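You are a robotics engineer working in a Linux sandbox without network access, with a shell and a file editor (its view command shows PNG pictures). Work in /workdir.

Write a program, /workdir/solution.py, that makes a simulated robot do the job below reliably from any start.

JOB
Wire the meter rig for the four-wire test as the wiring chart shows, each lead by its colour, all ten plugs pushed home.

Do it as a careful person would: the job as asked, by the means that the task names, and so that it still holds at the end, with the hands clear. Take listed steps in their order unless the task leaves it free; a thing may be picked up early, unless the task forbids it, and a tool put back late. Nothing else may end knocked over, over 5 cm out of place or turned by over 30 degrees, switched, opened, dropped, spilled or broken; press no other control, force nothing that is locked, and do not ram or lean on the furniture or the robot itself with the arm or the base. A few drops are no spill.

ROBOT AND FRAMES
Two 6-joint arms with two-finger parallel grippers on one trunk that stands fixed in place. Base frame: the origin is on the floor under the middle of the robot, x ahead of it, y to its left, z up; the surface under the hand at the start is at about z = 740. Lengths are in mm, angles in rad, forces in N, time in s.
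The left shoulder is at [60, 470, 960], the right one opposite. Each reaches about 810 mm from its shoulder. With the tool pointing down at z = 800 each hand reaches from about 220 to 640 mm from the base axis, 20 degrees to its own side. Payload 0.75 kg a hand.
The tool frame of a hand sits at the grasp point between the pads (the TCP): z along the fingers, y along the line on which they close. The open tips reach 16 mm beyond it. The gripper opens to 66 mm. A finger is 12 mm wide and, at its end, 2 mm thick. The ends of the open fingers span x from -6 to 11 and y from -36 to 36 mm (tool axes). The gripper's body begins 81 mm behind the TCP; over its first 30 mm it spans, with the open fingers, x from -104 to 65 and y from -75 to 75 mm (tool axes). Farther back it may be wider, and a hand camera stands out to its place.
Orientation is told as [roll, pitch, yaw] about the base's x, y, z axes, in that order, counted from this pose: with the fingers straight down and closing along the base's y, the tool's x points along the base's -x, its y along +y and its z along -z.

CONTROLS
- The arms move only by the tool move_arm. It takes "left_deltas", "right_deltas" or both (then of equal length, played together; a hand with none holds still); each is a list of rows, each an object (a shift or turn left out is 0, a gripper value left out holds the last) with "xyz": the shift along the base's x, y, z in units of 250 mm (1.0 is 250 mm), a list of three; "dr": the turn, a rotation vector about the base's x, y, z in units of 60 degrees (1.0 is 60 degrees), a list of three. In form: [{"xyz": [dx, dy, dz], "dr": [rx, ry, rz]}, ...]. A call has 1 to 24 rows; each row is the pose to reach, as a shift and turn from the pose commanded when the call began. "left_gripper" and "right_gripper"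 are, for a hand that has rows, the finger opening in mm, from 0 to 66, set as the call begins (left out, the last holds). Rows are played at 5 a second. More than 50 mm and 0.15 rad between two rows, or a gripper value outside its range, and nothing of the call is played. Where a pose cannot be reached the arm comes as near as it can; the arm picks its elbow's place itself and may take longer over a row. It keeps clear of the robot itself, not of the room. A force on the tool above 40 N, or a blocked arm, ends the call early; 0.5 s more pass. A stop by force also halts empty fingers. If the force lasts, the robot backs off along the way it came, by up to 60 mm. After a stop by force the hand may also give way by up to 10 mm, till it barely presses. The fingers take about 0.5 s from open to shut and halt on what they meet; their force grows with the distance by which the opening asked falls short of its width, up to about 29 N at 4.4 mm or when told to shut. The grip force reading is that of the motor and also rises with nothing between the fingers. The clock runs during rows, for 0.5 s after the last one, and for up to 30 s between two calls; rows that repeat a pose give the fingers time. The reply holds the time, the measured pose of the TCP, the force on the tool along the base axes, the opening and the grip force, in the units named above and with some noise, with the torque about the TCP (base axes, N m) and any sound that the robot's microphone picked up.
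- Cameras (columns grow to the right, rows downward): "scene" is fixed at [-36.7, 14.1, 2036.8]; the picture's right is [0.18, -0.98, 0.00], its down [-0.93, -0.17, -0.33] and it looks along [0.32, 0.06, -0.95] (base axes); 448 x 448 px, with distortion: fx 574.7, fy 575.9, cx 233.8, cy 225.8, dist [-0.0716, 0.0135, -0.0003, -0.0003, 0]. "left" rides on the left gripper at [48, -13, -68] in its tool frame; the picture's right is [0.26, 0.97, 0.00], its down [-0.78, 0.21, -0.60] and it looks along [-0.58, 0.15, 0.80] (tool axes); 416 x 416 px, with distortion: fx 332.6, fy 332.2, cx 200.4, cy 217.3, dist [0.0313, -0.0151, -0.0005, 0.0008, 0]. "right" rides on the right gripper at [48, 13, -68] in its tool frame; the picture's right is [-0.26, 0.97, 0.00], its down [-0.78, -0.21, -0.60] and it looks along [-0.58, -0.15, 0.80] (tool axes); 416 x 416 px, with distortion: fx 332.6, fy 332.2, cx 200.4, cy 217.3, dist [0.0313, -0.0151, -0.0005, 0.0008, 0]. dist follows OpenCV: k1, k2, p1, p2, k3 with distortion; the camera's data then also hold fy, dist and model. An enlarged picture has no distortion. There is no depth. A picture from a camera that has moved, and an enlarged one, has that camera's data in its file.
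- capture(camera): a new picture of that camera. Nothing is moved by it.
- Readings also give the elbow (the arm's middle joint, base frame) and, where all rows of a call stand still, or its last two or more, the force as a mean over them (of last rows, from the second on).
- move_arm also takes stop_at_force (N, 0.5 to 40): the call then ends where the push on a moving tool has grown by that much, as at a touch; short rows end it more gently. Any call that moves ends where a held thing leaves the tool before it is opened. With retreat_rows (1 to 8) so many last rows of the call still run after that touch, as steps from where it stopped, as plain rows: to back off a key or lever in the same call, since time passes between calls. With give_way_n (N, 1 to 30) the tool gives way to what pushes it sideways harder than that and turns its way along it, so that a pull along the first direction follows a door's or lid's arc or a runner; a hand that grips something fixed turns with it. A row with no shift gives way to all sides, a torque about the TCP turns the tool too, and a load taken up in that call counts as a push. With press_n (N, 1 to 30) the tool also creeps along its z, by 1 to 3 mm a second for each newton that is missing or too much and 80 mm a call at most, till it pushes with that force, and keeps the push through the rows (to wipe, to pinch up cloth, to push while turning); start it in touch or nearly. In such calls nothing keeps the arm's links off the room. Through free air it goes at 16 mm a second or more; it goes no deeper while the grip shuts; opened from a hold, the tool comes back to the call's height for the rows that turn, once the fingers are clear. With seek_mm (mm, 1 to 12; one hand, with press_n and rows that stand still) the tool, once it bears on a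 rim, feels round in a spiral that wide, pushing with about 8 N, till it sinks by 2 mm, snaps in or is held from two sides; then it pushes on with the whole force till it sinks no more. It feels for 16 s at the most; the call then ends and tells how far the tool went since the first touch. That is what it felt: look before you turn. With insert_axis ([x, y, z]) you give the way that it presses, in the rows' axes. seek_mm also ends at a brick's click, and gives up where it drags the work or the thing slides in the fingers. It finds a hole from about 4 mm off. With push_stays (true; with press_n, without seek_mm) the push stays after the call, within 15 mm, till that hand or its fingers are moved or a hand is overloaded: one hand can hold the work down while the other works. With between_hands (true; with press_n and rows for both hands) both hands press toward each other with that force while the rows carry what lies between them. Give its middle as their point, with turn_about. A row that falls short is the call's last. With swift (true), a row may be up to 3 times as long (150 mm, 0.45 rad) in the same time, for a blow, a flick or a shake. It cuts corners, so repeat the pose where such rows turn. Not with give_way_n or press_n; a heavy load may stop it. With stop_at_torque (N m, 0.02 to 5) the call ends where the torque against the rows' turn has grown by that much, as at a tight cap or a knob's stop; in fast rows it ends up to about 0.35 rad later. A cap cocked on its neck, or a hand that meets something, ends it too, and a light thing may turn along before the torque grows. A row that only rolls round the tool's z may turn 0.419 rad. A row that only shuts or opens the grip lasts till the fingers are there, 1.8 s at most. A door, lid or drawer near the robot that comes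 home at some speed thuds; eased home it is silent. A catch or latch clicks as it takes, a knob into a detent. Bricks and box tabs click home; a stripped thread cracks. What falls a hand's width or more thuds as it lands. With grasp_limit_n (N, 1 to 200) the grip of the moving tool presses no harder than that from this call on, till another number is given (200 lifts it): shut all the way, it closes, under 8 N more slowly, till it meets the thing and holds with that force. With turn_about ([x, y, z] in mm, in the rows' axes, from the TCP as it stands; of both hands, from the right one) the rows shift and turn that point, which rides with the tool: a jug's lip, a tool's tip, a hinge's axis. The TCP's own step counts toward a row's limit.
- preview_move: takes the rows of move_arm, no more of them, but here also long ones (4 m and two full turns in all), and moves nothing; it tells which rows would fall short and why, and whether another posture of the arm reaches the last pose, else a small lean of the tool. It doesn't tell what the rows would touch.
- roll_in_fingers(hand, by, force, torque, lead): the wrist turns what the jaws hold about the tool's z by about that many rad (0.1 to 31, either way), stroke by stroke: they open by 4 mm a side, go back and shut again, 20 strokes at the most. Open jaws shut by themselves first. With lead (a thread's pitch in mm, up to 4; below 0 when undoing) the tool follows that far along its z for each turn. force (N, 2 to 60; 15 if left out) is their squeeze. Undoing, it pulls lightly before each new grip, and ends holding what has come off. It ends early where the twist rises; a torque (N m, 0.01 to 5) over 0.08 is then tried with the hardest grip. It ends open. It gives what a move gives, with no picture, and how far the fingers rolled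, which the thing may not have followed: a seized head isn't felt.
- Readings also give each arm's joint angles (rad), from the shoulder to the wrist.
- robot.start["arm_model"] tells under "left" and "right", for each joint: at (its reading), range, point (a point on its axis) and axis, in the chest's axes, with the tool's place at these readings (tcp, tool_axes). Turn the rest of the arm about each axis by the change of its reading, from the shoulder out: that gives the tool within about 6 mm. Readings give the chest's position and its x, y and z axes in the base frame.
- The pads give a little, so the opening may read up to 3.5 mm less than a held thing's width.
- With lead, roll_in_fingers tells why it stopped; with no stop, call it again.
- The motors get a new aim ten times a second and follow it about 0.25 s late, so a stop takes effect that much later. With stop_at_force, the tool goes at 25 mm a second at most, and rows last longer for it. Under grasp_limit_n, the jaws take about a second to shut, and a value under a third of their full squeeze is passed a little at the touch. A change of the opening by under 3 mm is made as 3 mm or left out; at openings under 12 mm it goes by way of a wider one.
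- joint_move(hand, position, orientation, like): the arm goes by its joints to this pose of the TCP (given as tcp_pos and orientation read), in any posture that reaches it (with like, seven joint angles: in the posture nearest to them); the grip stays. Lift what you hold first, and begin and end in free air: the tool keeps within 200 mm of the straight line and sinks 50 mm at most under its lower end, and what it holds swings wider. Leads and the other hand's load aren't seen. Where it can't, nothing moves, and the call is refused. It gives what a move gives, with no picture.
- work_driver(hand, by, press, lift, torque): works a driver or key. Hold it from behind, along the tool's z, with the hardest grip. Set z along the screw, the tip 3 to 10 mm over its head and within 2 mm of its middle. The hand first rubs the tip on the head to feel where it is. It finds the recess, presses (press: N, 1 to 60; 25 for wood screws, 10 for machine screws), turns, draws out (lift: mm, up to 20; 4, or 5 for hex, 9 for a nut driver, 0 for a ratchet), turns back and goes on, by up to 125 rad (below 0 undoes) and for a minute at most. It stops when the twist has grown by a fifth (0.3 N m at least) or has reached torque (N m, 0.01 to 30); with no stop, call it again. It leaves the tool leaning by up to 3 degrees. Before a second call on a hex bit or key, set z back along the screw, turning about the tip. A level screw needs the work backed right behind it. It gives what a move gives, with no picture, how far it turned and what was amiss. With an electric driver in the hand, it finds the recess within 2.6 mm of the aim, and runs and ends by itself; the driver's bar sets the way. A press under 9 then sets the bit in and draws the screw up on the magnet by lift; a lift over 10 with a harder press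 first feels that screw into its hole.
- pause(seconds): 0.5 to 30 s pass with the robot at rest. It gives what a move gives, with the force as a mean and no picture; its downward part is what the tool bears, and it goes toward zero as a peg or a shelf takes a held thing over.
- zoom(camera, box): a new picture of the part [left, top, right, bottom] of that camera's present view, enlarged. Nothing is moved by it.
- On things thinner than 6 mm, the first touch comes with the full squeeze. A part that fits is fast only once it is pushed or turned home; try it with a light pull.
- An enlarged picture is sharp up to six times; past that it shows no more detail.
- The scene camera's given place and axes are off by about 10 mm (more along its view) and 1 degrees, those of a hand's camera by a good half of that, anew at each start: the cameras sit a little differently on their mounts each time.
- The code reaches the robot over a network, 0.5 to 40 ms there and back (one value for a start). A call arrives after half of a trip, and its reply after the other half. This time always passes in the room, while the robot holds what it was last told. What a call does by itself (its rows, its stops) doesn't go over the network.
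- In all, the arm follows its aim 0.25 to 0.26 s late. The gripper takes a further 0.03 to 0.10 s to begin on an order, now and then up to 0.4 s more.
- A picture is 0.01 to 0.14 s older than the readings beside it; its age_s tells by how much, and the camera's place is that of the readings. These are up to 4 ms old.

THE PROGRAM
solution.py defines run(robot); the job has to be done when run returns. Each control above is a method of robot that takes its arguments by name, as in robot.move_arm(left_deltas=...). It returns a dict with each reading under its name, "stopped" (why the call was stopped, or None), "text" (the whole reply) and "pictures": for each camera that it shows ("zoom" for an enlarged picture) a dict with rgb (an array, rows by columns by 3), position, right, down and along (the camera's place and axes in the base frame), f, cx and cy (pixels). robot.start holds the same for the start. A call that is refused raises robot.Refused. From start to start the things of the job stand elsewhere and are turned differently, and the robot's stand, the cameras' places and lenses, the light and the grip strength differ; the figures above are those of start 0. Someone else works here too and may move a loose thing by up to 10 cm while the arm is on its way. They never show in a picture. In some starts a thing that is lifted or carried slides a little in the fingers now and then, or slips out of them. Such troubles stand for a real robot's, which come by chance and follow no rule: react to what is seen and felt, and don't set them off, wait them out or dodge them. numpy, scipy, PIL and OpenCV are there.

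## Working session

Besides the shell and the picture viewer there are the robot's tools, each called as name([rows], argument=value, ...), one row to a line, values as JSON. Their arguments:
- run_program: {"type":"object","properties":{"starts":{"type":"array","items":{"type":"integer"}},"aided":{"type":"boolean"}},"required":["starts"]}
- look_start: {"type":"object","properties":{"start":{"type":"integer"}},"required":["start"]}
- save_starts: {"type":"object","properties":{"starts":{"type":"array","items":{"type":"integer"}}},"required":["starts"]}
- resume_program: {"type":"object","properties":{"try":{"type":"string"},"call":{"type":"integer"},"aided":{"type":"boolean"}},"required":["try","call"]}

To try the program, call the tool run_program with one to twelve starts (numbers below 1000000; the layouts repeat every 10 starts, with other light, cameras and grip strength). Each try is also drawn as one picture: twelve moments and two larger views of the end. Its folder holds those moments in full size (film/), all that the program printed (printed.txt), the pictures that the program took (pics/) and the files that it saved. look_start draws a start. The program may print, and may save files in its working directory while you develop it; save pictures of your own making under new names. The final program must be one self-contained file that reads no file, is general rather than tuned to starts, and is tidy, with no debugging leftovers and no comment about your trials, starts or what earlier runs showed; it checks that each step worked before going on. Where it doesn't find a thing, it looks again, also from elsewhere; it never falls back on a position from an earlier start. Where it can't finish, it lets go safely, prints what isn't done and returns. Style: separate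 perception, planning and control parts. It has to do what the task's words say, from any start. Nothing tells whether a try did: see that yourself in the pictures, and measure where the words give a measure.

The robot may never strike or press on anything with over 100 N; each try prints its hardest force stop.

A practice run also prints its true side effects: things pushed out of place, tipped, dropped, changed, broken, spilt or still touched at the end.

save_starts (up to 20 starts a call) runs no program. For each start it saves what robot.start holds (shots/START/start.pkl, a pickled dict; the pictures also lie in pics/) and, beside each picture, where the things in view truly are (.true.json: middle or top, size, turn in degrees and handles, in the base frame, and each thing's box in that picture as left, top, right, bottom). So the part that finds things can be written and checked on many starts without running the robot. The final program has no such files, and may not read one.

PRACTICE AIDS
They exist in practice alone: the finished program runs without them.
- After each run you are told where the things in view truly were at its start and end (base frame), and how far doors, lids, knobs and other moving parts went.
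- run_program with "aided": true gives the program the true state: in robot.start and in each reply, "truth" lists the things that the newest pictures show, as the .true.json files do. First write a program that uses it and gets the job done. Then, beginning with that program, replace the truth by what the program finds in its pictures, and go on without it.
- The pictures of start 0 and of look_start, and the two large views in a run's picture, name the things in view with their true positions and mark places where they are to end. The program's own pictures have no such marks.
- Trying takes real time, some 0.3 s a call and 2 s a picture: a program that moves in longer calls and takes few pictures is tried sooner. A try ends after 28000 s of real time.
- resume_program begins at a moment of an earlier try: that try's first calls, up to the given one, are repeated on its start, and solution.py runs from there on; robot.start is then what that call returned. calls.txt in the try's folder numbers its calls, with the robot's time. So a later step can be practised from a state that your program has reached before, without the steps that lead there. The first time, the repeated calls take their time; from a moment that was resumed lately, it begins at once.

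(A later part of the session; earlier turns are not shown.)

```bash
cd /workdir; cat src/40_mat.py; cat final.sh build.sh exp/e12.py
```

```text
# ======================================================================
# Perception: the plugs and cords on the mat
# ======================================================================

Plug = namedtuple("Plug", "colour pose score")
Cover = namedtuple("Cover", "front rear")
SURE_SCORE = 0.7
LEAD_HUE = {"red": 35.0, "yellow": 83.0, "green": 166.0, "blue": 248.0}
PLUG_MIDDLE = np.array([-BODY_LENGTH / 2, 0.0, 0.0])
WORK_LOW, WORK_HIGH = (205.0, -420.0), (680.0, 560.0)
PLUG_TIP = np.array([PIN_LENGTH, 0.0, 0.0])
PROPPED_PITCHES = (0.0, 0.18, -0.18, 0.35, -0.35)


def box_corners(low, high):
    return np.stack(np.meshgrid(*zip(low, high)), axis=-1).reshape(-1, 3).astype(float)


PLUG_BOX = box_corners((-PLUG_LENGTH - 8.0, -11.0, -8.0), (PIN_LENGTH + 6.0, 11.0, 8.0))
RIG_BOX = box_corners((0.0, -RIG_HALF, RIG_FOOT), (RIG_DEPTH, RIG_HALF, RIG_TOP))


def ramp(values, low, high):
    return np.clip((values - low) / (high - low), 0.0, 1.0)


def lead_shares(colours, ground):
    """How far each pixel has the colour of each lead, judged against a neutral ground."""
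    red, green, blue = np.moveaxis(np.log((colours + 5.0) / (ground + 5.0)), -1, 0)
    tint = (red - green) / np.sqrt(2.0) + 1j * (red + green - 2.0 * blue) / np.sqrt(6.0)
    shares = {colour: ramp(np.abs(tint), 0.1, 0.4) * ramp(np.abs(np.angle(tint / np.exp(1j * np.radians(hue)))), 0.5, 0.3)
              for colour, hue in LEAD_HUE.items()}
    shares["black"] = ramp(np.abs(tint), 0.25, 0.12) * ramp((red + green + blue) / 3.0, -0.2, -0.5)
    return shares


def plug_template(heading, cell):
    """Weights about a plug's middle: for its colour on body, relief and cord, against it round them."""
    x, y = np.mgrid[-30:31, -30:31] * cell
    ahead = x * np.cos(heading) + y * np.sin(heading) + PLUG_MIDDLE[0]
    aside = np.abs(y * np.cos(heading) - x * np.sin(heading))
    zones = ((-31, -1, 0, 5, 1.0), (-42, -33, 0, 3, 0.3), (-56, -44, 0, 2, 0.15),
             (-40, 0, 10, 15, -0.9), (-52, -40, 7, 12, -0.2), (5, 16, 0, 7, -0.45))
    template = np.zeros(x.shape, np.float32)
    for back, front, inner, outer, weight in zones:
        zone = (ahead >= back) & (ahead <= front) & (aside >= inner) & (aside <= outer)
        template += zone * weight / zone.sum()
    return template


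class MatView:
    """A picture laid flat at the height of a lying plug's axis."""

    CELL = 1.5
    HEADINGS = np.radians(np.arange(-180.0, 180.0, 10.0))

    def __init__(self, picture, calibration, solids, low=WORK_LOW, high=WORK_HIGH):
        corners = picture.on_level(box_corners((0, 0, 0), (PICTURE_SIZE, PICTURE_SIZE, 0))[:, :2], TABLE_Z)
        low = np.maximum(low, corners.min(0)[:2])
        high = np.maximum(np.minimum(high, corners.max(0)[:2]), low + 10.0)
        x, y = np.mgrid[low[0]:high[0]:self.CELL, low[1]:high[1]:self.CELL]
        self.picture = picture
        self.points = np.stack([x, y, calibration.mat_z(x, y) + BODY_HALF], axis=-1)
        self.shown = picture.shows(self.points, 1.5)
        for solid in solids:
            self.shown[self.shown] = ~solid.crossed(picture.pose[:3, 3], self.points[self.shown], 2.5)
        scale = picture.f / (picture.pose[2, 3] - self.points[0, 0, 2])
        colours = picture.sample(picture.project(self.points), max(0.6, 0.4 * scale))
        if self.shown.any():
            colours[~self.shown] = np.median(colours[self.shown], axis=0)
        ground = cv2.medianBlur(colours.astype(np.uint8), 35).astype(np.float32)
        self.shares = {colour: (share * self.shown).astype(np.float32)
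                       for colour, share in lead_shares(colours, ground).items()}

    def candidates(self, colour, least=0.6):
        """Poses at which a plug of that colour seems to lie, the likeliest first."""
        share = self.shares[colour]
        if colour == "black":  # its top may shine as bright as the mat
            share = cv2.morphologyEx(share, cv2.MORPH_CLOSE, cv2.getStructuringElement(cv2.MORPH_ELLIPSE, (7, 7)))
        cores = cv2.blur(share, (7, 7)) > 0.5
        if not cores.any():
            return []
        window = tuple(slice(max(0, index.min() - 35), index.max() + 36) for index in np.nonzero(cores))
        scores = np.array([cv2.filter2D(share[window], -1, plug_template(heading, self.CELL),
                                        borderType=cv2.BORDER_CONSTANT) for heading in self.HEADINGS])
        best, points, poses = scores.max(0), self.points[window], []
        while best.max() > least and len(poses) < 4:
            cell = np.unravel_index(np.argmax(best), best.shape)
            pose = along(flat_pose(*points[cell], self.HEADINGS[np.argmax(scores[:, cell[0], cell[1]])]), -PLUG_MIDDLE[0])
            poses.append(pose)
            best[np.all(np.abs(apply(inverse(pose), points) - PLUG_MIDDLE) < (26.0, 9.0, 9.0), axis=-1)] = 0.0
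        return poses

    def plugs(self, colours, least=0.6, pitches=(0.0,)):
        """The plugs of those colours whose outline bears the candidate out."""
        plugs = [match_outline(self.picture, colour, pose, pitches) for colour in colours for pose in self.candidates(colour)]
        return distinct([plug for plug in plugs if plug.score >= least])

    def clutter(self, points, colours=tuple(LEAD_CONTRAST)):
        """How far a lead of these colours lies in the line of sight to each point, from 0 to 1."""
        first = self.points[0, 0]
        cells = (self.picture.on_level(self.picture.project(points), first[2]) - first) / self.CELL
        covered = np.max([self.shares[colour] for colour in colours], axis=0)
        return cv2.remap(covered, cells[..., 1::-1].astype(np.float32), None, cv2.INTER_LINEAR)

    def crossings(self):
        """For each two colours, at how many cells the first lead is seen to lie across the second."""
        rays = np.arange(4.0, 9.0)[:, None, None] * np.c_[np.cos(self.HEADINGS), np.sin(self.HEADINGS)]
        counts = Counter()
        for upper, lower in permutations(self.shares, 2):
            cells = np.argwhere(self.shares[upper] > 0.8)
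            round_about = map_coordinates(self.shares[lower], np.moveaxis(cells[:, None, None] + rays, -1, 0), order=1)
            counts[upper, lower] = np.sum(np.minimum(*np.split(round_about.mean(1), 2, axis=1)).max(1) > 0.7)
        return counts

    def cover(self, plug):
        """The colours of the leads that lie across a plug's front, and across its rear."""
        def leads(first, last, aside, up):
            points = apply(plug.pose, np.outer(np.arange(first, last), X)[None] + (0.0, aside, up))
            return {colour for colour in self.shares if self.clutter(points, [colour]).max() > 0.8}

        on_pin = leads(5.0, 26.0, 4.0, 2.0) & leads(5.0, 26.0, -4.0, 2.0)
        return Cover((leads(-18.0, 0.0, 0.0, BODY_HALF) - {plug.colour}) | on_pin, leads(-52.0, -18.0, 0.0, 3.0) - {plug.colour})


def turned_round(pose):
    """A plug's pose with its two ends changed over."""
    return along(pose, -BODY_LENGTH) @ flat_pose(0.0, 0.0, 0.0, np.pi)


def middle_of(plug):
    return apply(plug.pose, PLUG_MIDDLE)


def distinct(plugs):
    """The plugs, best first, without those that lie where a better one does."""
    kept = []
    for plug in sorted(plugs, key=lambda plug: -plug.score):
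        if not any(np.all(np.abs(apply(inverse(other.pose), middle_of(plug)) - PLUG_MIDDLE) < (30.0, 10.0, 20.0))
                   for other in kept):
            kept.append(plug)
    return kept


OUTLINE_STEPS = np.array([flat_pose(x, y, 0.0, heading) @ pose_of(position=-PLUG_MIDDLE)
                          for x in np.arange(-13.5, 14.0, 1.5) for y in np.arange(-4.2, 4.3, 1.2)
                          for heading in np.radians(np.arange(-12.0, 13.0, 4.0))])


def outline_scores(picture, colour, poses, up_to=np.inf):
    """How well the picture shows a plug's outline at each of some nearly equal poses, up to 1."""
    eye = apply(inverse(poses[len(poses) // 2]), picture.pose[:3, 3])
    edges = pick_edges(plug_edges(colour, up_to)(eye), slice(None, None, 3))
    blur = max(0.6, 0.4 * picture.f / np.linalg.norm(eye))
    inside, rim, outside = (picture.sample(picture.project((edges.points + depth * edges.outward)
                                                           @ poses[:, :3, :3].transpose(0, 2, 1) + poses[:, None, :3, 3]), blur)
                            for depth in (-1.2, -0.4, 1.2))
    steps = np.maximum((inside - outside) @ LEAD_CONTRAST[colour], (rim - outside) @ LEAD_CONTRAST[colour])
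    on_pin = edges.points[:, 0] > 0.1
    steps = np.where(on_pin, ((inside - outside) @ PIN_CONTRAST - np.maximum(steps, 0.0) - 10.0 * (colour == "black")) / 20.0,
                     steps / max(10.0, 0.35 * np.percentile(steps, 90)))
    shown = picture.shows(apply(poses[len(poses) // 2], edges.points), 3.0)
    return np.average(np.where(shown, np.tanh(steps), 0.2), axis=1, weights=1.0 + on_pin * (colour == "black"))


def propping(picture, flat, pitch, up):
    """The step from a flat pose to a raised and pitched one that the picture shows along the same line."""
    sight = apply(inverse(flat), picture.pose[:3, 3]) - PLUG_MIDDLE
    sight /= sight[2]
    swing = -np.arcsin(np.clip(np.tan(pitch) * sight[1], -1.0, 1.0))
    return about_middle(swing * Z, up * sight) @ about_middle(pitch * Y)


def match_outline(picture, colour, guess, pitches):
    """The plug near the guess, either way round, whose outline the picture shows best; its pose is laid flat."""
    plugs = []
    for pose, pitch in product((guess, turned_round(guess)), pitches):
        poses = pose @ pose_of(position=PLUG_MIDDLE) @ OUTLINE_STEPS
        scores = outline_scores(picture, colour, poses @ propping(picture, pose, pitch, 16.0 * abs(pitch)))
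        plugs.append(Plug(colour, poses[np.argmax(scores)], scores.max() - 0.3 * abs(pitch)))
    return max(plugs, key=lambda plug: plug.score)


def about_middle(rotvec, shift=(0.0, 0.0, 0.0)):
    """A turn about a plug's middle and a shift, in its own frame."""
    return pose_of(turn(rotvec), PLUG_MIDDLE + shift) @ pose_of(position=-PLUG_MIDDLE)


def unrolled(pose):
    return pose_of(turn(heading_of(pose) * Z) @ turn(-np.arcsin(pose[2, 0]) * Y), pose[:3, 3])


def lying_guesses(pictures, colour, flat):
    """The likeliest poses of a plug that the last picture shows in line with a flat pose, either way round."""
    yield flat
    for pose in (flat, turned_round(flat)):
        guesses = np.array([along(pose @ propping(pictures[-1], pose, pitch, up), slip) for up in np.arange(0.0, 34.0, 2.0)
                            for pitch in PROPPED_PITCHES for slip in np.arange(-9.0, 10.0, 3.0)])
        yield from guesses[np.argsort(-sum(outline_scores(picture, colour, guesses) for picture in pictures))[:4]]


def fit_lying_plug(pictures, plug):
    """A plug's exact pose from two pictures, also where cords prop it up; None if they do not agree."""
    views, best = [(picture, plug_edges(plug.colour)) for picture in pictures], None
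    for guess in lying_guesses(pictures, plug.colour, plug.pose):
        fit = fit_edges(views, guess, (3.0, 3.0, 2.0, 0.2, 0.1, 0.1), (4.0, 2.5, 1.5, 1.0, 0.6, 0.4))
        if best is None or fit.found * fit.share > best.found * best.share:
            best = fit
        if best.share >= 0.87:
            break
    debug('  lying', best.found, round(best.share, 2), round(plug.score, 2), pose_step(inverse(plug.pose) @ best.pose) * DEG)
    if best.found < 160 or best.share < 0.5:
        return None
    sight = pictures[-1].pose[:3, 3] - middle_of(plug)
    sunk = max(0.0, middle_of(plug)[2] - apply(best.pose, PLUG_MIDDLE)[2])
    return plug._replace(pose=shifted(unrolled(best.pose), sunk * sight / sight[2]))


def unrolled_in_hand(held):
    """A plug's pose in the tool frame, turned about its axis till its sides face the fingers."""
    axis = held[:3, 0]
    across = unit(Y - axis[1] * axis) * -np.sign(axis[0])
    return pose_of(np.transpose([axis, across, np.cross(axis, across)]), held[:3, 3])


def squared(held):
    """A plug's pose in the tool frame once the fingers have centred it."""
    centred = held * np.array([[1.0], [0.0], [1.0], [1.0]])
    centred[:3, 0] = unit(centred[:3, 0])
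    return unrolled_in_hand(centred)


def fit_body_first(picture, colour, guess, spread):
    """Fit of a plug that takes in its pin last, for that shows light or dark with what is behind it."""
    body = fit_edges([(picture, plug_edges(colour, up_to=0.1))], guess, spread, (4.0, 2.0, 1.0, 0.6), margin=0.8)
    return max((fit_edges([(picture, plug_edges(colour, pin_tone=tone))], body.pose, spread, (0.6, 0.4), guess, margin=0.8)
                for tone in (1.0, -1.0)), key=lambda fit: fit.found)


def fit_held_plug(picture, colour, held, gap):
    """A held plug's pose in the tool frame, allowing for a slip; None if it is not seen there."""
    held, best = squared(held), None
    rolls, roll_spread = ((0.0,), 0.08) if gap < 11.5 else ((np.pi / 4, 0.35, -0.35, 0.0), 0.25)
    slips = product((0, -5, 5, -10, 10), (0.0, -0.12, 0.12, -0.3, 0.3))
    for (slip, tilt), roll in product(sorted(slips, key=lambda slip: abs(slip[0]) + 24 * abs(slip[1])), rolls):
        guess = picture.tool @ held @ about_middle(tilt * Y, slip * X) @ pose_of(turn(roll * X))
        fit = fit_body_first(picture, colour, guess, (3.0, 0.6 if roll else 0.4, 3.0, roll_spread, 0.15, 0.03))
        moved = np.linalg.norm(apply(fit.pose, PLUG_TIP) - apply(picture.tool @ held, PLUG_TIP))
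        if fit.found >= 40 and fit.share >= 0.5 + 0.02 * min(moved, 15.0):
            best = fit if best is None or fit.found * fit.share > best.found * best.share else best
        if best and best.share >= 0.85 and best.found >= 100 and roll == rolls[-1]:
            break
    debug('  held', best and (best.found, round(best.share, 2), pose_step(inverse(picture.tool @ held) @ best.pose) * DEG), gap)
    return unrolled_in_hand(inverse(picture.tool) @ best.pose) if best else None


def cord_on_pin(picture, colour, held):
    """Whether the cord of another lead rides on the pin of a held plug."""
    points = apply(picture.tool @ held, np.outer(np.arange(3.0, 13.0), X)[None] + 2.0 * Z)
    shares = lead_shares(picture.sample(picture.project(points), 2.0), np.zeros(3))
    return any(np.sum((shares[other] > 0.99) & picture.shows(points, 1.0)) >= 2 for other in LEAD_HUE if other != colour)


CLEAR_OF_SOCKET = -9.0
SEATED_STEPS = np.array([along(pose_of(turn((0.0, sag, swing)), (0.0, aside, -0.4)), -out) @ pose_of(turn(roll * X))
                         for out in np.arange(-1.0, 13.0) for aside in (-0.7, 0.0, 0.7) for roll in (-0.5, 0.0, 0.5)
                         for sag in (-0.04, 0.0, 0.04) for swing in (-0.08, -0.04, -0.02, 0.0, 0.02, 0.04, 0.08)])


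def fit_seated_plug(picture, colour, seat):
    """The plug that sticks in a socket, given its pose when home; None if there is none."""
    poses = seat @ SEATED_STEPS
    scores = outline_scores(picture, colour, poses, CLEAR_OF_SOCKET)
    likeliest = poses[np.argmax(scores)]
    fit = fit_edges([(picture, plug_edges(colour, CLEAR_OF_SOCKET))], likeliest, (3.0, 0.7, 0.4, 0.2, 0.02, 0.02),
                    (3.0, 2.0, 1.2, 0.7, 0.5))
    pose = fit.pose if fit.share >= 0.6 else likeliest
    debug('  seated', colour, round(scores.max(), 2), pose_step(inverse(seat) @ pose) * DEG, round(fit.share, 2))
    return Plug(colour, pose, scores.max()) if scores.max() >= 0.52 else None
#!/bin/bash
# builds the final solution.py: src without the debug lines
cd /workdir
python3 - <<'Q'
import glob,re,ast
text='\n\n\n'.join(open(f).read().strip('\n') for f in sorted(glob.glob('src/*.py')))+'\n'
text=re.sub(r'^ *debug\w*\(.*\n','',text,flags=re.M)
assert 'debug' not in text and 'DEG' not in text
ast.parse(text); open('solution.py','w').write(text)
print(len(text.splitlines()),'lines; longest',max(map(len,text.splitlines())))
Q
#!/bin/bash
# usage: build.sh [extra files appended after src]
cd /workdir
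python3 - "$@" <<'P'
import glob,sys
parts=[open(f).read().strip('\n') for f in sorted(glob.glob('src/*.py'))+sys.argv[1:]]
open('solution.py','w').write('\n\n\n'.join(parts)+'\n')
P
python3 -c "import ast;ast.parse(open('/workdir/solution.py').read())" && wc -l solution.py
real_run = run
def run(robot):
    robot = Spy(robot)
    try:
        real_run(robot); print('cpu', round(time.process_time()))
    finally:
        cal = KEPT[0].calibration
        robot.save(cal=(cal.rig, {s: (a.offsets, a.mount, a.told_mount) for s, a in cal.arms.items()}))
```

```bash
cd /workdir; rm -rf src_bak44; cp -r src src_bak44; ./build.sh exp/spy.py exp/e12.py; python3 -c "import solution"; python3 my/mock.py 2>&1 | tail -12 | cut -c1-200
```

```text
2352 solution.py
0 19 G* G* K* K* R1 R2 Y* Y* B9 B6 K7 K0 G> G8 G5 Y> Y3 Y> Y4
1 18 G* G* K* K* R1 R2 B9 B6 K> K7 K0 G> G8 G5 Y> Y3 Y> Y4
2 19 G* G* K* K* B* Y> Y3 Y> Y4 R1 R2 B9 B6 K> K7 K0 G> G8 G5
3 18 K* K* R1 R2 Y* Y* B9 B6 K> K7 K0 Y> Y3 Y> Y4 G> G8 G5
4 19 G* G* K* R1 R2 Y* B9 B> B6 G> G8 G5 K> K7 K0 Y> Y3 Y> Y4
5 19 G* G* K* K* R1 R2 B9 B> B6 K> K7 K0 G> G8 G5 Y> Y3 Y> Y4
6 18 G* G* K* K* R1 R> R2 B9 B6 K7 K0 G> G8 G5 Y> Y3 Y> Y4
7 19 G* G* K* K* R1 R> R2 B9 B6 K> K7 K0 G> G8 G5 Y> Y3 Y> Y4
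8 20 G* G* K* K* R1 R> R2 B9 B> B6 K> K7 K0 G> G8 G5 Y> Y3 Y> Y4
9 21 G* G* K* K* R1 R> R2 Y* Y* B9 B6 K> K7 K0 G> G8 G5 Y> Y3 Y> Y4
```

run_program(starts=[50,51,72,53,54,55,56,57,58,59], aided=true)

```text
start 50: the program ran to its end; ended at 1209 s after 1228 calls; force stops 1, the hardest at 40 N; side effects: none; picture: runs/045_start50/film.png
truly, at the start (base frame, mm): black patch lead middle [307.0, 218.0, 744.0]; black plug middle [428.0, 198.0, 746.0], turned -111.0 degrees; black plug middle [406.0, 139.0, 746.0], turned -116.0 degrees; red patch lead middle [290.0, -97.0, 743.0]; red plug middle [404.0, -46.0, 746.0], turned -79.0 degrees; red plug middle [415.0, -107.0, 746.0], turned -84.0 degrees; yellow patch lead middle [353.0, -165.0, 742.0]; yellow plug middle [478.0, -171.0, 746.0], turned -108.0 degrees; yellow plug middle [459.0, -232.0, 746.0], turned -108.0 degrees; green patch lead middle [310.0, 281.0, 742.0]; green plug middle [416.0, 347.0, 746.0], turned -72.0 degrees; green plug middle [435.0, 286.0, 746.0], turned -77.0 degrees; blue patch lead middle [309.0, 12.0, 742.0]; blue plug middle [409.0, 88.0, 746.0], turned -67.0 degrees; blue plug middle [433.0, 29.0, 746.0], turned -67.0 degrees
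truly, at the end (base frame, mm): black patch lead middle [425.0, 104.0, 763.0]; black plug middle [502.0, 265.0, 774.0], turned -90.0 degrees; black plug middle [502.0, -59.0, 774.0], turned -90.0 degrees; red patch lead middle [397.0, 189.0, 766.0]; red plug middle [502.0, 225.0, 774.0], turned -90.0 degrees; red plug middle [502.0, 163.0, 774.0], turned -90.0 degrees; yellow patch lead middle [382.0, 91.0, 757.0]; yellow plug middle [502.0, 123.0, 774.0], turned -90.0 degrees; yellow plug middle [502.0, 62.0, 774.0], turned -91.0 degrees; green patch lead middle [385.0, -46.0, 758.0]; green plug middle [502.0, 21.0, 774.0], turned -90.0 degrees; green plug middle [502.0, -121.0, 774.0], turned -90.0 degrees; blue patch lead middle [386.0, -87.0, 756.0]; blue plug middle [502.0, -19.0, 774.0], turned -90.0 degrees; blue plug middle [502.0, -161.0, 774.0], turned -90.0 degrees
Letting go, for the green plug did not go into its socket.
Letting go, for the yellow plug did not go into its socket.
All ten plugs are home.
cpu 189

start 51: the program ran to its end; ended at 1507 s after 1373 calls; force stops 0; side effects: none; picture: runs/045_start51/film.png
truly, at the start (base frame, mm): black patch lead middle [334.0, 277.0, 742.0]; black plug middle [459.0, 277.0, 746.0], turned -105.0 degrees; black plug middle [443.0, 215.0, 746.0], turned -105.0 degrees; red patch lead middle [301.0, 11.0, 744.0]; red plug middle [430.0, -5.0, 746.0], turned -110.0 degrees; red plug middle [399.0, -60.0, 746.0], turned -112.0 degrees; yellow patch lead middle [334.0, -150.0, 742.0]; yellow plug middle [459.0, -162.0, 746.0], turned -110.0 degrees; yellow plug middle [436.0, -222.0, 746.0], turned -110.0 degrees; green patch lead middle [359.0, 362.0, 742.0]; green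 plug middle [479.0, 400.0, 746.0], turned -87.0 degrees; green plug middle [482.0, 336.0, 746.0], turned -87.0 degrees; blue patch lead middle [295.0, 38.0, 744.0]; blue plug middle [381.0, 128.0, 746.0], turned -57.0 degrees; blue plug middle [415.0, 76.0, 746.0], turned -61.0 degrees
truly, at the end (base frame, mm): black patch lead middle [428.0, 157.0, 769.0]; black plug middle [502.0, 315.0, 774.0], turned -90.0 degrees; black plug middle [502.0, -9.0, 774.0], turned -90.0 degrees; red patch lead middle [387.0, 258.0, 755.0]; red plug middle [502.0, 275.0, 774.0], turned -91.0 degrees; red plug middle [502.0, 213.0, 774.0], turned -90.0 degrees; yellow patch lead middle [383.0, 142.0, 756.0]; yellow plug middle [502.0, 173.0, 774.0], turned -90.0 degrees; yellow plug middle [502.0, 111.0, 774.0], turned -90.0 degrees; green patch lead middle [386.0, 7.0, 756.0]; green plug middle [502.0, 71.0, 774.0], turned -90.0 degrees; green plug middle [502.0, -71.0, 774.0], turned -90.0 degrees; blue patch lead middle [389.0, -34.0, 765.0]; blue plug middle [502.0, 31.0, 774.0], turned -90.0 degrees; blue plug middle [502.0, -111.0, 774.0], turned 90.0 degrees; steel bridge middle [355.0, -435.0, 745.0], turned -86.0 degrees
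Letting go, for the fingers shut to 1.8 mm instead of on the black plug.
Letting go, for the black plug did not go into its socket.
All ten plugs are home.
cpu 202

start 72: the program ran to its end; ended at 1443 s after 1415 calls; force stops 2, the hardest at 40 N; side effects: none; picture: runs/045_start72/film.png
truly, at the start (base frame, mm): black patch lead middle [312.0, 97.0, 743.0]; black plug middle [408.0, 177.0, 746.0], turned -62.0 degrees; black plug middle [436.0, 120.0, 746.0], turned -71.0 degrees; red patch lead middle [280.0, -133.0, 742.0]; red plug middle [377.0, -53.0, 746.0], turned -66.0 degrees; red plug middle [404.0, -112.0, 746.0], turned -66.0 degrees; yellow patch lead middle [362.0, -91.0, 747.0]; yellow plug middle [486.0, -104.0, 746.0], turned -113.0 degrees; yellow plug middle [461.0, -163.0, 746.0], turned -113.0 degrees; green patch lead middle [337.0, 279.0, 742.0]; green plug middle [451.0, 331.0, 746.0], turned -80.0 degrees; green plug middle [462.0, 268.0, 746.0], turned -80.0 degrees; blue patch lead middle [296.0, 20.0, 743.0]; blue plug middle [414.0, 56.0, 746.0], turned -87.0 degrees; blue plug middle [420.0, -7.0, 746.0], turned -90.0 degrees; wiring chart middle [764.0, 87.0, 873.0], turned -94.0 degrees
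truly, at the end (base frame, mm): black patch lead middle [441.0, 95.0, 774.0]; black plug middle [502.0, 265.0, 774.0], turned -90.0 degrees; black plug middle [502.0, -59.0, 774.0], turned 90.0 degrees; red patch lead middle [383.0, 186.0, 757.0]; red plug middle [502.0, 225.0, 774.0], turned -90.0 degrees; red plug middle [502.0, 163.0, 774.0], turned -90.0 degrees; yellow patch lead middle [384.0, 82.0, 758.0]; yellow plug middle [502.0, 123.0, 774.0], turned -90.0 degrees; yellow plug middle [502.0, 61.0, 774.0], turned -90.0 degrees; green patch lead middle [385.0, -47.0, 758.0]; green plug middle [502.0, 21.0, 774.0], turned -90.0 degrees; green plug middle [502.0, -121.0, 774.0], turned -90.0 degrees; blue patch lead middle [433.0, -35.0, 767.0]; blue plug middle [502.0, -160.0, 774.0], turned -91.0 degrees; blue plug middle [502.0, -19.0, 774.0], turned -89.0 degrees; steel bridge middle [355.0, -485.0, 745.0], turned -86.0 degrees
Letting go, for the fingers do not get down to the blue plug.
All ten plugs are home.
cpu 194

start 53: the program ran to its end; ended at 1433 s after 1269 calls; force stops 0; side effects: none; picture: runs/045_start53/film.png
truly, at the start (base frame, mm): black patch lead middle [357.0, 236.0, 742.0]; black plug middle [477.0, 199.0, 746.0], turned -122.0 degrees; black plug middle [443.0, 145.0, 746.0], turned -122.0 degrees; red patch lead middle [311.0, -39.0, 743.0]; red plug middle [435.0, -48.0, 746.0], turned -106.0 degrees; red plug middle [417.0, -110.0, 746.0], turned -109.0 degrees; yellow patch lead middle [287.0, -130.0, 742.0]; yellow plug middle [409.0, -158.0, 746.0], turned -118.0 degrees; yellow plug middle [379.0, -215.0, 746.0], turned -118.0 degrees; green patch lead middle [432.0, 350.0, 742.0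]; green plug middle [552.0, 388.0, 746.0], turned -87.0 degrees; green plug middle [555.0, 325.0, 746.0], turned -87.0 degrees; blue patch lead middle [311.0, 8.0, 744.0]; blue plug middle [412.0, 65.0, 746.0], turned -81.0 degrees; blue plug middle [445.0, 9.0, 746.0], turned -79.0 degrees; wiring chart middle [779.0, 39.0, 873.0], turned -100.0 degrees
truly, at the end (base frame, mm): black patch lead middle [425.0, 103.0, 763.0]; black plug middle [502.0, 265.0, 774.0], turned -90.0 degrees; black plug middle [502.0, -59.0, 774.0], turned -90.0 degrees; red patch lead middle [391.0, 186.0, 764.0]; red plug middle [502.0, 225.0, 774.0], turned -90.0 degrees; red plug middle [502.0, 163.0, 774.0], turned -90.0 degrees; yellow patch lead middle [382.0, 91.0, 757.0]; yellow plug middle [502.0, 123.0, 774.0], turned -90.0 degrees; yellow plug middle [502.0, 61.0, 774.0], turned -91.0 degrees; green patch lead middle [386.0, -44.0, 758.0]; green plug middle [502.0, 21.0, 774.0], turned -91.0 degrees; green plug middle [502.0, -121.0, 774.0], turned -90.0 degrees; blue patch lead middle [386.0, -88.0, 755.0]; blue plug middle [502.0, -19.0, 774.0], turned -90.0 degrees; blue plug middle [502.0, -161.0, 774.0], turned -90.0 degrees
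All ten plugs are home.
cpu 179

start 54: the program ran to its end; ended at 1304 s after 1303 calls; force stops 0; side effects: none; picture: runs/045_start54/film.png
truly, at the start (base frame, mm): black patch lead middle [286.0, 156.0, 742.0]; black plug middle [400.0, 178.0, 746.0], turned -94.0 degrees; black plug middle [412.0, 136.0, 746.0], turned -94.0 degrees; red patch lead middle [287.0, -59.0, 742.0]; red plug middle [403.0, -12.0, 746.0], turned -83.0 degrees; red plug middle [411.0, -76.0, 746.0], turned -83.0 degrees; yellow patch lead middle [382.0, -253.0, 742.0]; yellow plug middle [488.0, -185.0, 746.0], turned -72.0 degrees; yellow plug middle [508.0, -246.0, 746.0], turned -72.0 degrees; green patch lead middle [351.0, 254.0, 742.0]; green plug middle [467.0, 300.0, 746.0], turned -81.0 degrees; green plug middle [476.0, 237.0, 746.0], turned -88.0 degrees; blue patch lead middle [361.0, 30.0, 742.0]; blue plug middle [481.0, 67.0, 746.0], turned -88.0 degrees; blue plug middle [483.0, 3.0, 746.0], turned -88.0 degrees
truly, at the end (base frame, mm): black patch lead middle [426.0, 103.0, 762.0]; black plug middle [502.0, 265.0, 774.0], turned -90.0 degrees; black plug middle [502.0, -59.0, 774.0], turned -90.0 degrees; red patch lead middle [383.0, 195.0, 754.0]; red plug middle [502.0, 225.0, 774.0], turned -90.0 degrees; red plug middle [502.0, 163.0, 774.0], turned -90.0 degrees; yellow patch lead middle [383.0, 92.0, 757.0]; yellow plug middle [502.0, 123.0, 774.0], turned -90.0 degrees; yellow plug middle [502.0, 61.0, 774.0], turned -91.0 degrees; green patch lead middle [386.0, -48.0, 757.0]; green plug middle [502.0, 21.0, 774.0], turned -91.0 degrees; green plug middle [502.0, -121.0, 774.0], turned -90.0 degrees; blue patch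 lead middle [386.0, -84.0, 755.0]; blue plug middle [502.0, -19.0, 774.0], turned -90.0 degrees; blue plug middle [502.0, -161.0, 774.0], turned -90.0 degrees; red thumb nut middle [300.0, -560.0, 747.0], turned -90.0 degrees
Letting go, for the green plug lies under a lead that is plugged in.
All ten plugs are home.
cpu 181

start 55: the program ran to its end; ended at 1921 s after 1745 calls; force stops 2, the hardest at 40 N; side effects: none; picture: runs/045_start55/film.png
truly, at the start (base frame, mm): black patch lead middle [302.0, 220.0, 742.0]; black plug middle [425.0, 197.0, 746.0], turned -116.0 degrees; black plug middle [397.0, 139.0, 746.0], turned -116.0 degrees; red patch lead middle [291.0, -21.0, 744.0]; red plug middle [412.0, -47.0, 746.0], turned -115.0 degrees; red plug middle [386.0, -106.0, 746.0], turned -117.0 degrees; yellow patch lead middle [415.0, -204.0, 742.0]; yellow plug middle [540.0, -218.0, 746.0], turned -111.0 degrees; green patch lead middle [269.0, 313.0, 742.0]; green plug middle [394.0, 324.0, 746.0], turned -100.0 degrees; green plug middle [383.0, 261.0, 746.0], turned -100.0 degrees; blue patch lead middle [335.0, 49.0, 744.0]; blue plug middle [463.0, 66.0, 746.0], turned -97.0 degrees; blue plug middle [449.0, 4.0, 746.0], turned -100.0 degrees; wiring chart middle [739.0, 44.0, 873.0], turned -90.0 degrees
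truly, at the end (base frame, mm): black patch lead middle [431.0, 95.0, 771.0]; black plug middle [502.0, 265.0, 774.0], turned -89.0 degrees; black plug middle [502.0, -59.0, 774.0], turned -91.0 degrees; red patch lead middle [436.0, 119.0, 769.0]; red plug middle [502.0, 225.0, 774.0], turned -90.0 degrees; red plug middle [502.0, 163.0, 774.0], turned -90.0 degrees; yellow patch lead middle [405.0, 41.0, 755.0]; yellow plug middle [502.0, 123.0, 774.0], turned -90.0 degrees; yellow plug middle [502.0, 61.0, 774.0], turned -91.0 degrees; green patch lead middle [425.0, -50.0, 761.0]; green plug middle [502.0, 21.0, 774.0], turned -90.0 degrees; green plug middle [502.0, -121.0, 774.0], turned -90.0 degrees; blue patch lead middle [427.0, -40.0, 764.0]; blue plug middle [502.0, -19.0, 774.0], turned 89.0 degrees; blue plug middle [502.0, -161.0, 774.0], turned -90.0 degrees; steel bridge middle [355.0, -485.0, 745.0], turned -86.0 degrees
Clearing the hands, for the right arm was stopped: stopped in row 6 (right hand): the force on the tool passed its limit at 40 N (the readings are from after the stop); the commanded pose is now the measured one.
Letting go, for the blue plug lies under a lead that is plugged in.
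Letting go, for the fingers shut to 1.9 mm instead of on the black plug.
Letting go, for something holds the left hand back.
Letting go, for the right hand cannot take the black plug.
Letting go, for the fingers shut to 1.6 mm instead of on the black plug.
All ten plugs are home.
cpu 253

start 56: the program ran to its end; ended at 1081 s after 1121 calls; force stops 0; side effects: none; picture: runs/045_start56/film.png
truly, at the start (base frame, mm): black patch lead middle [296.0, 127.0, 742.0]; black plug middle [398.0, 199.0, 746.0], turned -69.0 degrees; black plug middle [420.0, 140.0, 746.0], turned -69.0 degrees; red patch lead middle [257.0, -133.0, 742.0]; red plug middle [354.0, -53.0, 746.0], turned -65.0 degrees; red plug middle [380.0, -111.0, 746.0], turned -65.0 degrees; yellow patch lead middle [321.0, -291.0, 742.0]; yellow plug middle [401.0, -194.0, 746.0], turned -54.0 degrees; yellow plug middle [438.0, -246.0, 746.0], turned -54.0 degrees; green patch lead middle [259.0, 314.0, 742.0]; green plug middle [384.0, 330.0, 746.0], turned -98.0 degrees; green plug middle [375.0, 266.0, 746.0], turned -98.0 degrees; blue patch lead middle [270.0, 76.0, 744.0]; blue plug middle [394.0, 98.0, 746.0], turned -94.0 degrees; blue plug middle [388.0, 35.0, 746.0], turned -95.0 degrees
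truly, at the end (base frame, mm): black patch lead middle [380.0, 102.0, 763.0]; black plug middle [452.0, -59.0, 774.0], turned 88.0 degrees; black plug middle [452.0, 265.0, 774.0], turned 90.0 degrees; red patch lead middle [333.0, 188.0, 754.0]; red plug middle [452.0, 163.0, 774.0], turned -90.0 degrees; yellow patch lead middle [336.0, 83.0, 754.0]; yellow plug middle [452.0, 123.0, 774.0], turned -90.0 degrees; yellow plug middle [452.0, 61.0, 774.0], turned -91.0 degrees; green patch lead middle [335.0, -46.0, 758.0]; green plug middle [452.0, 21.0, 774.0], turned -91.0 degrees; green plug middle [452.0, -121.0, 774.0], turned -90.0 degrees; blue patch lead middle [335.0, -86.0, 757.0]; blue plug middle [452.0, -19.0, 774.0], turned -90.0 degrees; blue plug middle [452.0, -161.0, 774.0], turned -90.0 degrees
All ten plugs are home.
cpu 146

start 57: the program ran to its end; ended at 1438 s after 1336 calls; force stops 0; side effects: none; picture: runs/045_start57/film.png
truly, at the start (base frame, mm): black patch lead middle [323.0, 111.0, 743.0]; black plug middle [418.0, 192.0, 746.0], turned -61.0 degrees; black plug middle [446.0, 135.0, 746.0], turned -66.0 degrees; red patch lead middle [354.0, -72.0, 742.0]; red plug middle [479.0, -58.0, 746.0], turned -98.0 degrees; red plug middle [470.0, -121.0, 746.0], turned -98.0 degrees; yellow patch lead middle [399.0, -298.0, 742.0]; yellow plug middle [492.0, -214.0, 746.0], turned -63.0 degrees; yellow plug middle [521.0, -271.0, 746.0], turned -63.0 degrees; green patch lead middle [302.0, 313.0, 742.0]; green plug middle [427.0, 322.0, 746.0], turned -101.0 degrees; green plug middle [415.0, 259.0, 746.0], turned -101.0 degrees; blue patch lead middle [307.0, 33.0, 743.0]; blue plug middle [423.0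, 53.0, 746.0], turned -100.0 degrees; blue plug middle [432.0, -13.0, 746.0], turned -96.0 degrees
truly, at the end (base frame, mm): black patch lead middle [460.0, 100.0, 771.0]; black plug middle [502.0, -58.0, 774.0], turned -92.0 degrees; black plug middle [502.0, 264.0, 774.0], turned -88.0 degrees; red patch lead middle [433.0, 128.0, 759.0]; red plug middle [502.0, 225.0, 774.0], turned -90.0 degrees; red plug middle [502.0, 163.0, 774.0], turned -90.0 degrees; yellow patch lead middle [382.0, 93.0, 758.0]; yellow plug middle [502.0, 123.0, 774.0], turned -90.0 degrees; yellow plug middle [502.0, 62.0, 774.0], turned -91.0 degrees; green patch lead middle [387.0, -40.0, 756.0]; green plug middle [502.0, 21.0, 774.0], turned -91.0 degrees; green plug middle [502.0, -121.0, 774.0], turned -90.0 degrees; blue patch lead middle [446.0, -29.0, 760.0]; blue plug middle [502.0, -19.0, 774.0], turned -89.0 degrees; blue plug middle [502.0, -161.0, 774.0], turned -90.0 degrees; steel bridge middle [355.0, -485.0, 745.0], turned -86.0 degrees
Letting go, for the fingers shut to 14.8 mm instead of on the green plug.
Letting go, for the black plug did not go into its socket.
All ten plugs are home.
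cpu 208

start 58: the program ran to its end; ended at 1063 s after 1099 calls; force stops 0; side effects: none; picture: runs/045_start58/film.png
truly, at the start (base frame, mm): black patch lead middle [347.0, 202.0, 742.0]; black plug middle [462.0, 251.0, 746.0], turned -82.0 degrees; black plug middle [472.0, 188.0, 746.0], turned -82.0 degrees; red patch lead middle [316.0, -114.0, 742.0]; red plug middle [431.0, -62.0, 746.0], turned -80.0 degrees; red plug middle [441.0, -126.0, 746.0], turned -80.0 degrees; yellow patch lead middle [379.0, -222.0, 742.0]; yellow plug middle [504.0, -215.0, 746.0], turned -102.0 degrees; yellow plug middle [491.0, -277.0, 746.0], turned -102.0 degrees; green patch lead middle [371.0, 287.0, 742.0]; green plug middle [472.0, 361.0, 746.0], turned -69.0 degrees; green plug middle [495.0, 301.0, 746.0], turned -69.0 degrees; blue patch lead middle [284.0, 96.0, 742.0]; blue plug middle [410.0, 92.0, 746.0], turned -107.0 degrees; blue plug middle [391.0, 30.0, 746.0], turned -107.0 degrees
truly, at the end (base frame, mm): black patch lead middle [428.0, 103.0, 758.0]; black plug middle [502.0, 265.0, 774.0], turned -90.0 degrees; black plug middle [502.0, -59.0, 774.0], turned -90.0 degrees; red patch lead middle [383.0, 194.0, 757.0]; red plug middle [502.0, 163.0, 774.0], turned -90.0 degrees; yellow patch lead middle [383.0, 88.0, 758.0]; yellow plug middle [502.0, 123.0, 774.0], turned -90.0 degrees; yellow plug middle [502.0, 61.0, 774.0], turned -91.0 degrees; green patch lead middle [385.0, -47.0, 758.0]; green plug middle [502.0, 21.0, 774.0], turned -91.0 degrees; green plug middle [502.0, -121.0, 774.0], turned -90.0 degrees; blue patch lead middle [386.0, -84.0, 755.0]; blue plug middle [502.0, -19.0, 774.0],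 turned -90.0 degrees; blue plug middle [502.0, -161.0, 774.0], turned -90.0 degrees
All ten plugs are home.
cpu 156

start 59: the program ran to its end; ended at 1171 s after 1153 calls; force stops 0; side effects: none; picture: runs/045_start59/film.png
truly, at the start (base frame, mm): black patch lead middle [316.0, 238.0, 743.0]; black plug middle [435.0, 198.0, 746.0], turned -122.0 degrees; black plug middle [398.0, 146.0, 746.0], turned -126.0 degrees; red patch lead middle [360.0, -71.0, 742.0]; red plug middle [485.0, -55.0, 746.0], turned -97.0 degrees; red plug middle [476.0, -118.0, 746.0], turned -97.0 degrees; yellow patch lead middle [282.0, -249.0, 742.0]; yellow plug middle [357.0, -149.0, 746.0], turned -52.0 degrees; yellow plug middle [397.0, -200.0, 746.0], turned -52.0 degrees; green patch lead middle [369.0, 305.0, 743.0]; green plug middle [498.0, 309.0, 746.0], turned -99.0 degrees; green plug middle [477.0, 252.0, 746.0], turned -104.0 degrees; blue patch lead middle [308.0, 37.0, 742.0]; blue plug middle [433.0, 54.0, 746.0], turned -97.0 degrees; blue plug middle [424.0, -10.0, 746.0], turned -97.0 degrees
truly, at the end (base frame, mm): black patch lead middle [426.0, 103.0, 763.0]; black plug middle [502.0, 265.0, 774.0], turned -90.0 degrees; black plug middle [502.0, -59.0, 774.0], turned -90.0 degrees; red patch lead middle [384.0, 188.0, 754.0]; red plug middle [502.0, 163.0, 774.0], turned -90.0 degrees; yellow patch lead middle [383.0, 94.0, 757.0]; yellow plug middle [502.0, 123.0, 774.0], turned -90.0 degrees; yellow plug middle [502.0, 61.0, 774.0], turned -90.0 degrees; green patch lead middle [386.0, -45.0, 758.0]; green plug middle [502.0, 21.0, 774.0], turned -91.0 degrees; green plug middle [502.0, -121.0, 774.0],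 turned -90.0 degrees; blue patch lead middle [386.0, -88.0, 756.0]; blue plug middle [502.0, -19.0, 774.0], turned -90.0 degrees; blue plug middle [502.0, -161.0, 774.0], turned -90.0 degrees; steel bridge middle [355.0, -485.0, 745.0], turned -86.0 degrees
All ten plugs are home.
cpu 165
```

```bash
cd /workdir; grep -n "STEP\|TROUBLE\|pushed\|fouled" runs/045_start55/dbg.txt | cut -c1-170; grep -h "STOP" runs/045_start*/dbg.txt | cut -c1-150
```

```text
28:[130] STEP take_step green [388. 327.] (None, 'left', 'left', {'red': np.float64(84.0), 'blue': 0.0})
37:[162] STEP take_step green [377. 264.] (None, 'left', 'left', {'red': np.float64(42.0), 'blue': 0.0})
46:[194] STEP take_step black [420. 202.] (None, 'left', 'left', {'red': np.float64(0.0), 'blue': 0.0, 'green': 0.0})
55:[228] STEP take_step black [391. 146.] (None, 'left', 'left', {'red': 0.0, 'blue': 0.0, 'green': 0.0})
64:[260] STEP take_step red [407. -42.] (1, 'left', 'left', {})
94:[311]   pushed N 12.7 [-21.3   8.6   1.5] 23.0 snap bend 1.77 sways 0 None
96:[328] fouled left False
97:[333] fouled right False
100:[355] STEP take_step red [372. -72.] (2, 'left', 'left', {})
128:[404]   pushed N 10.1 [-18.4   5.2   3.8] 19.5 snap bend 1.59 sways 0 None
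131:[418] STEP take_step green [394. 320.] (None, 'left', 'right', {})
140:[459] STEP take_step green [425. -49.] (8, 'right', 'right', {})
173:[508]   pushed N 16.4 [-26.5  -9.8  -2.2] 28.3 snap bend 1.37 sways 0 None
176:[522] STEP take_step green [350. 226.] (5, 'left', 'left', {})
208:[575]   pushed N 15.5 [-25.9   8.6  -1. ] 27.3 snap bend 1.29 sways 0 None
211:[589] STEP take_step blue [433.  76.] (None, 'left', 'right', {})
220:[625] STEP take_step blue [438.  14.] (6, 'right', 'right', {})
257:[675]   pushed N -3.2 [-3.4 -2.8  3.1] 5.4  bend 1.27 sways 0 None
259:[693] TROUBLE2 the right arm was stopped: stopped in row 6 (right hand): the force on the tool passed its limit at 40 N (the readings are from after the stop); the co
262:[709] STEP take_step blue [436.  -6.] (6, 'right', 'right', {})
265:[713] TROUBLE the blue plug lies under a lead that is plugged in 
268:[728] STEP take_step black [394. 113.] (None, 'left', 'left', {'yellow': 0.0, 'blue': 0.0})
277:[763] STEP take_step yellow [ 537. -214.] (None, 'right', 'left', {})
286:[803] STEP take_step yellow [315. -20.] (3, 'left', 'left', {})
317:[853]   pushed N 15.2 [-24.8  10.6  -2.7] 27.1 snap bend 1.31 sways 0 None
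320:[867] STEP take_step yellow [ 432. -174.] (None, 'right', 'left', {})
329:[905] STEP take_step yellow [420.  75.] (4, 'left', 'left', {})
361:[951]   pushed N 18.8 [-28.9  11.7   2. ] 31.2 snap bend 1.36 sways 0 None
364:[968] fouled left False
365:[973] fouled right False
380:[1023] STEP tug blue left [346.  44.] [302. 194.]
385:[1065] STEP take_step blue [331. 126.] (None, 'left', 'right', {})
394:[1101] STEP take_step blue [411. -47.] (9, 'right', 'right', {})
423:[1148]   pushed N 11.8 [-21.7  -5.8   0.8] 22.5 snap bend 1.41 sways 0 None
425:[1165] fouled left False
426:[1170] fouled right False
429:[1192] STEP take_step black [406. 251.] (0, 'left', 'left', {})
456:[1238]   pushed N 9.1 [-18.1   4.    3.2] 18.8 snap bend 1.76 sways 0 None
459:[1252] STEP take_step black [426. 129.] (None, 'left', 'right', {})
464:[1264] TROUBLE the fingers shut to 1.9 mm instead of on the black plug 
467:[1281] STEP take_step black [422. 132.] (None, 'left', 'right', {})
478:[1301] TROUBLE something holds the left hand back 
481:[1320] STEP take_step blue [480.   3.] (6, 'right', 'right', {})
543:[1404]   pushed N 16.6 [-25.9 -14.7  -3.4] 30.0  bend 1.37 sways 14 None
546:[1418] STEP take_step black [412.  84.] (7, 'right', 'right', {})
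548:[1429] TROUBLE the right hand cannot take the black plug 
551:[1444] STEP take_step black [412.  85.] (7, 'right', 'right', {})
556:[1461] TROUBLE the fingers shut to 1.6 mm instead of on the black plug 
559:[1480] fouled left False
560:[1485] fouled right False
566:[1515] STEP tug black left [377.  74.] [302. 224.]
571:[1559] STEP take_step black [391. 189.] (None, 'left', 'right', {})
580:[1598] STEP take_step black [321.  -3.] (7, 'right', 'right', {})
613:[1650]   pushed N 14.6 [-24.6 -11.8   3.3] 27.5 snap bend 1.37 sways 2 None
626:[1684] STEP push_again green 5 left
640:[1708]   pushed N 15.4 [-18.8   4.3   8.8] 21.2  bend 1.34 sways 4 None
[1178]   pushed N 17.7 [ 3.7 -1.9  3.7] 5.6  bend 1.38 sways 4 STOP
[1176]   pushed N 9.7 [2.7 4.4 0.7] 5.2  bend 1.37 sways 4 STOP
[1240]   pushed N 11.3 [4.1 4.5 1.2] 6.2  bend 1.37 sways 4 STOP
```

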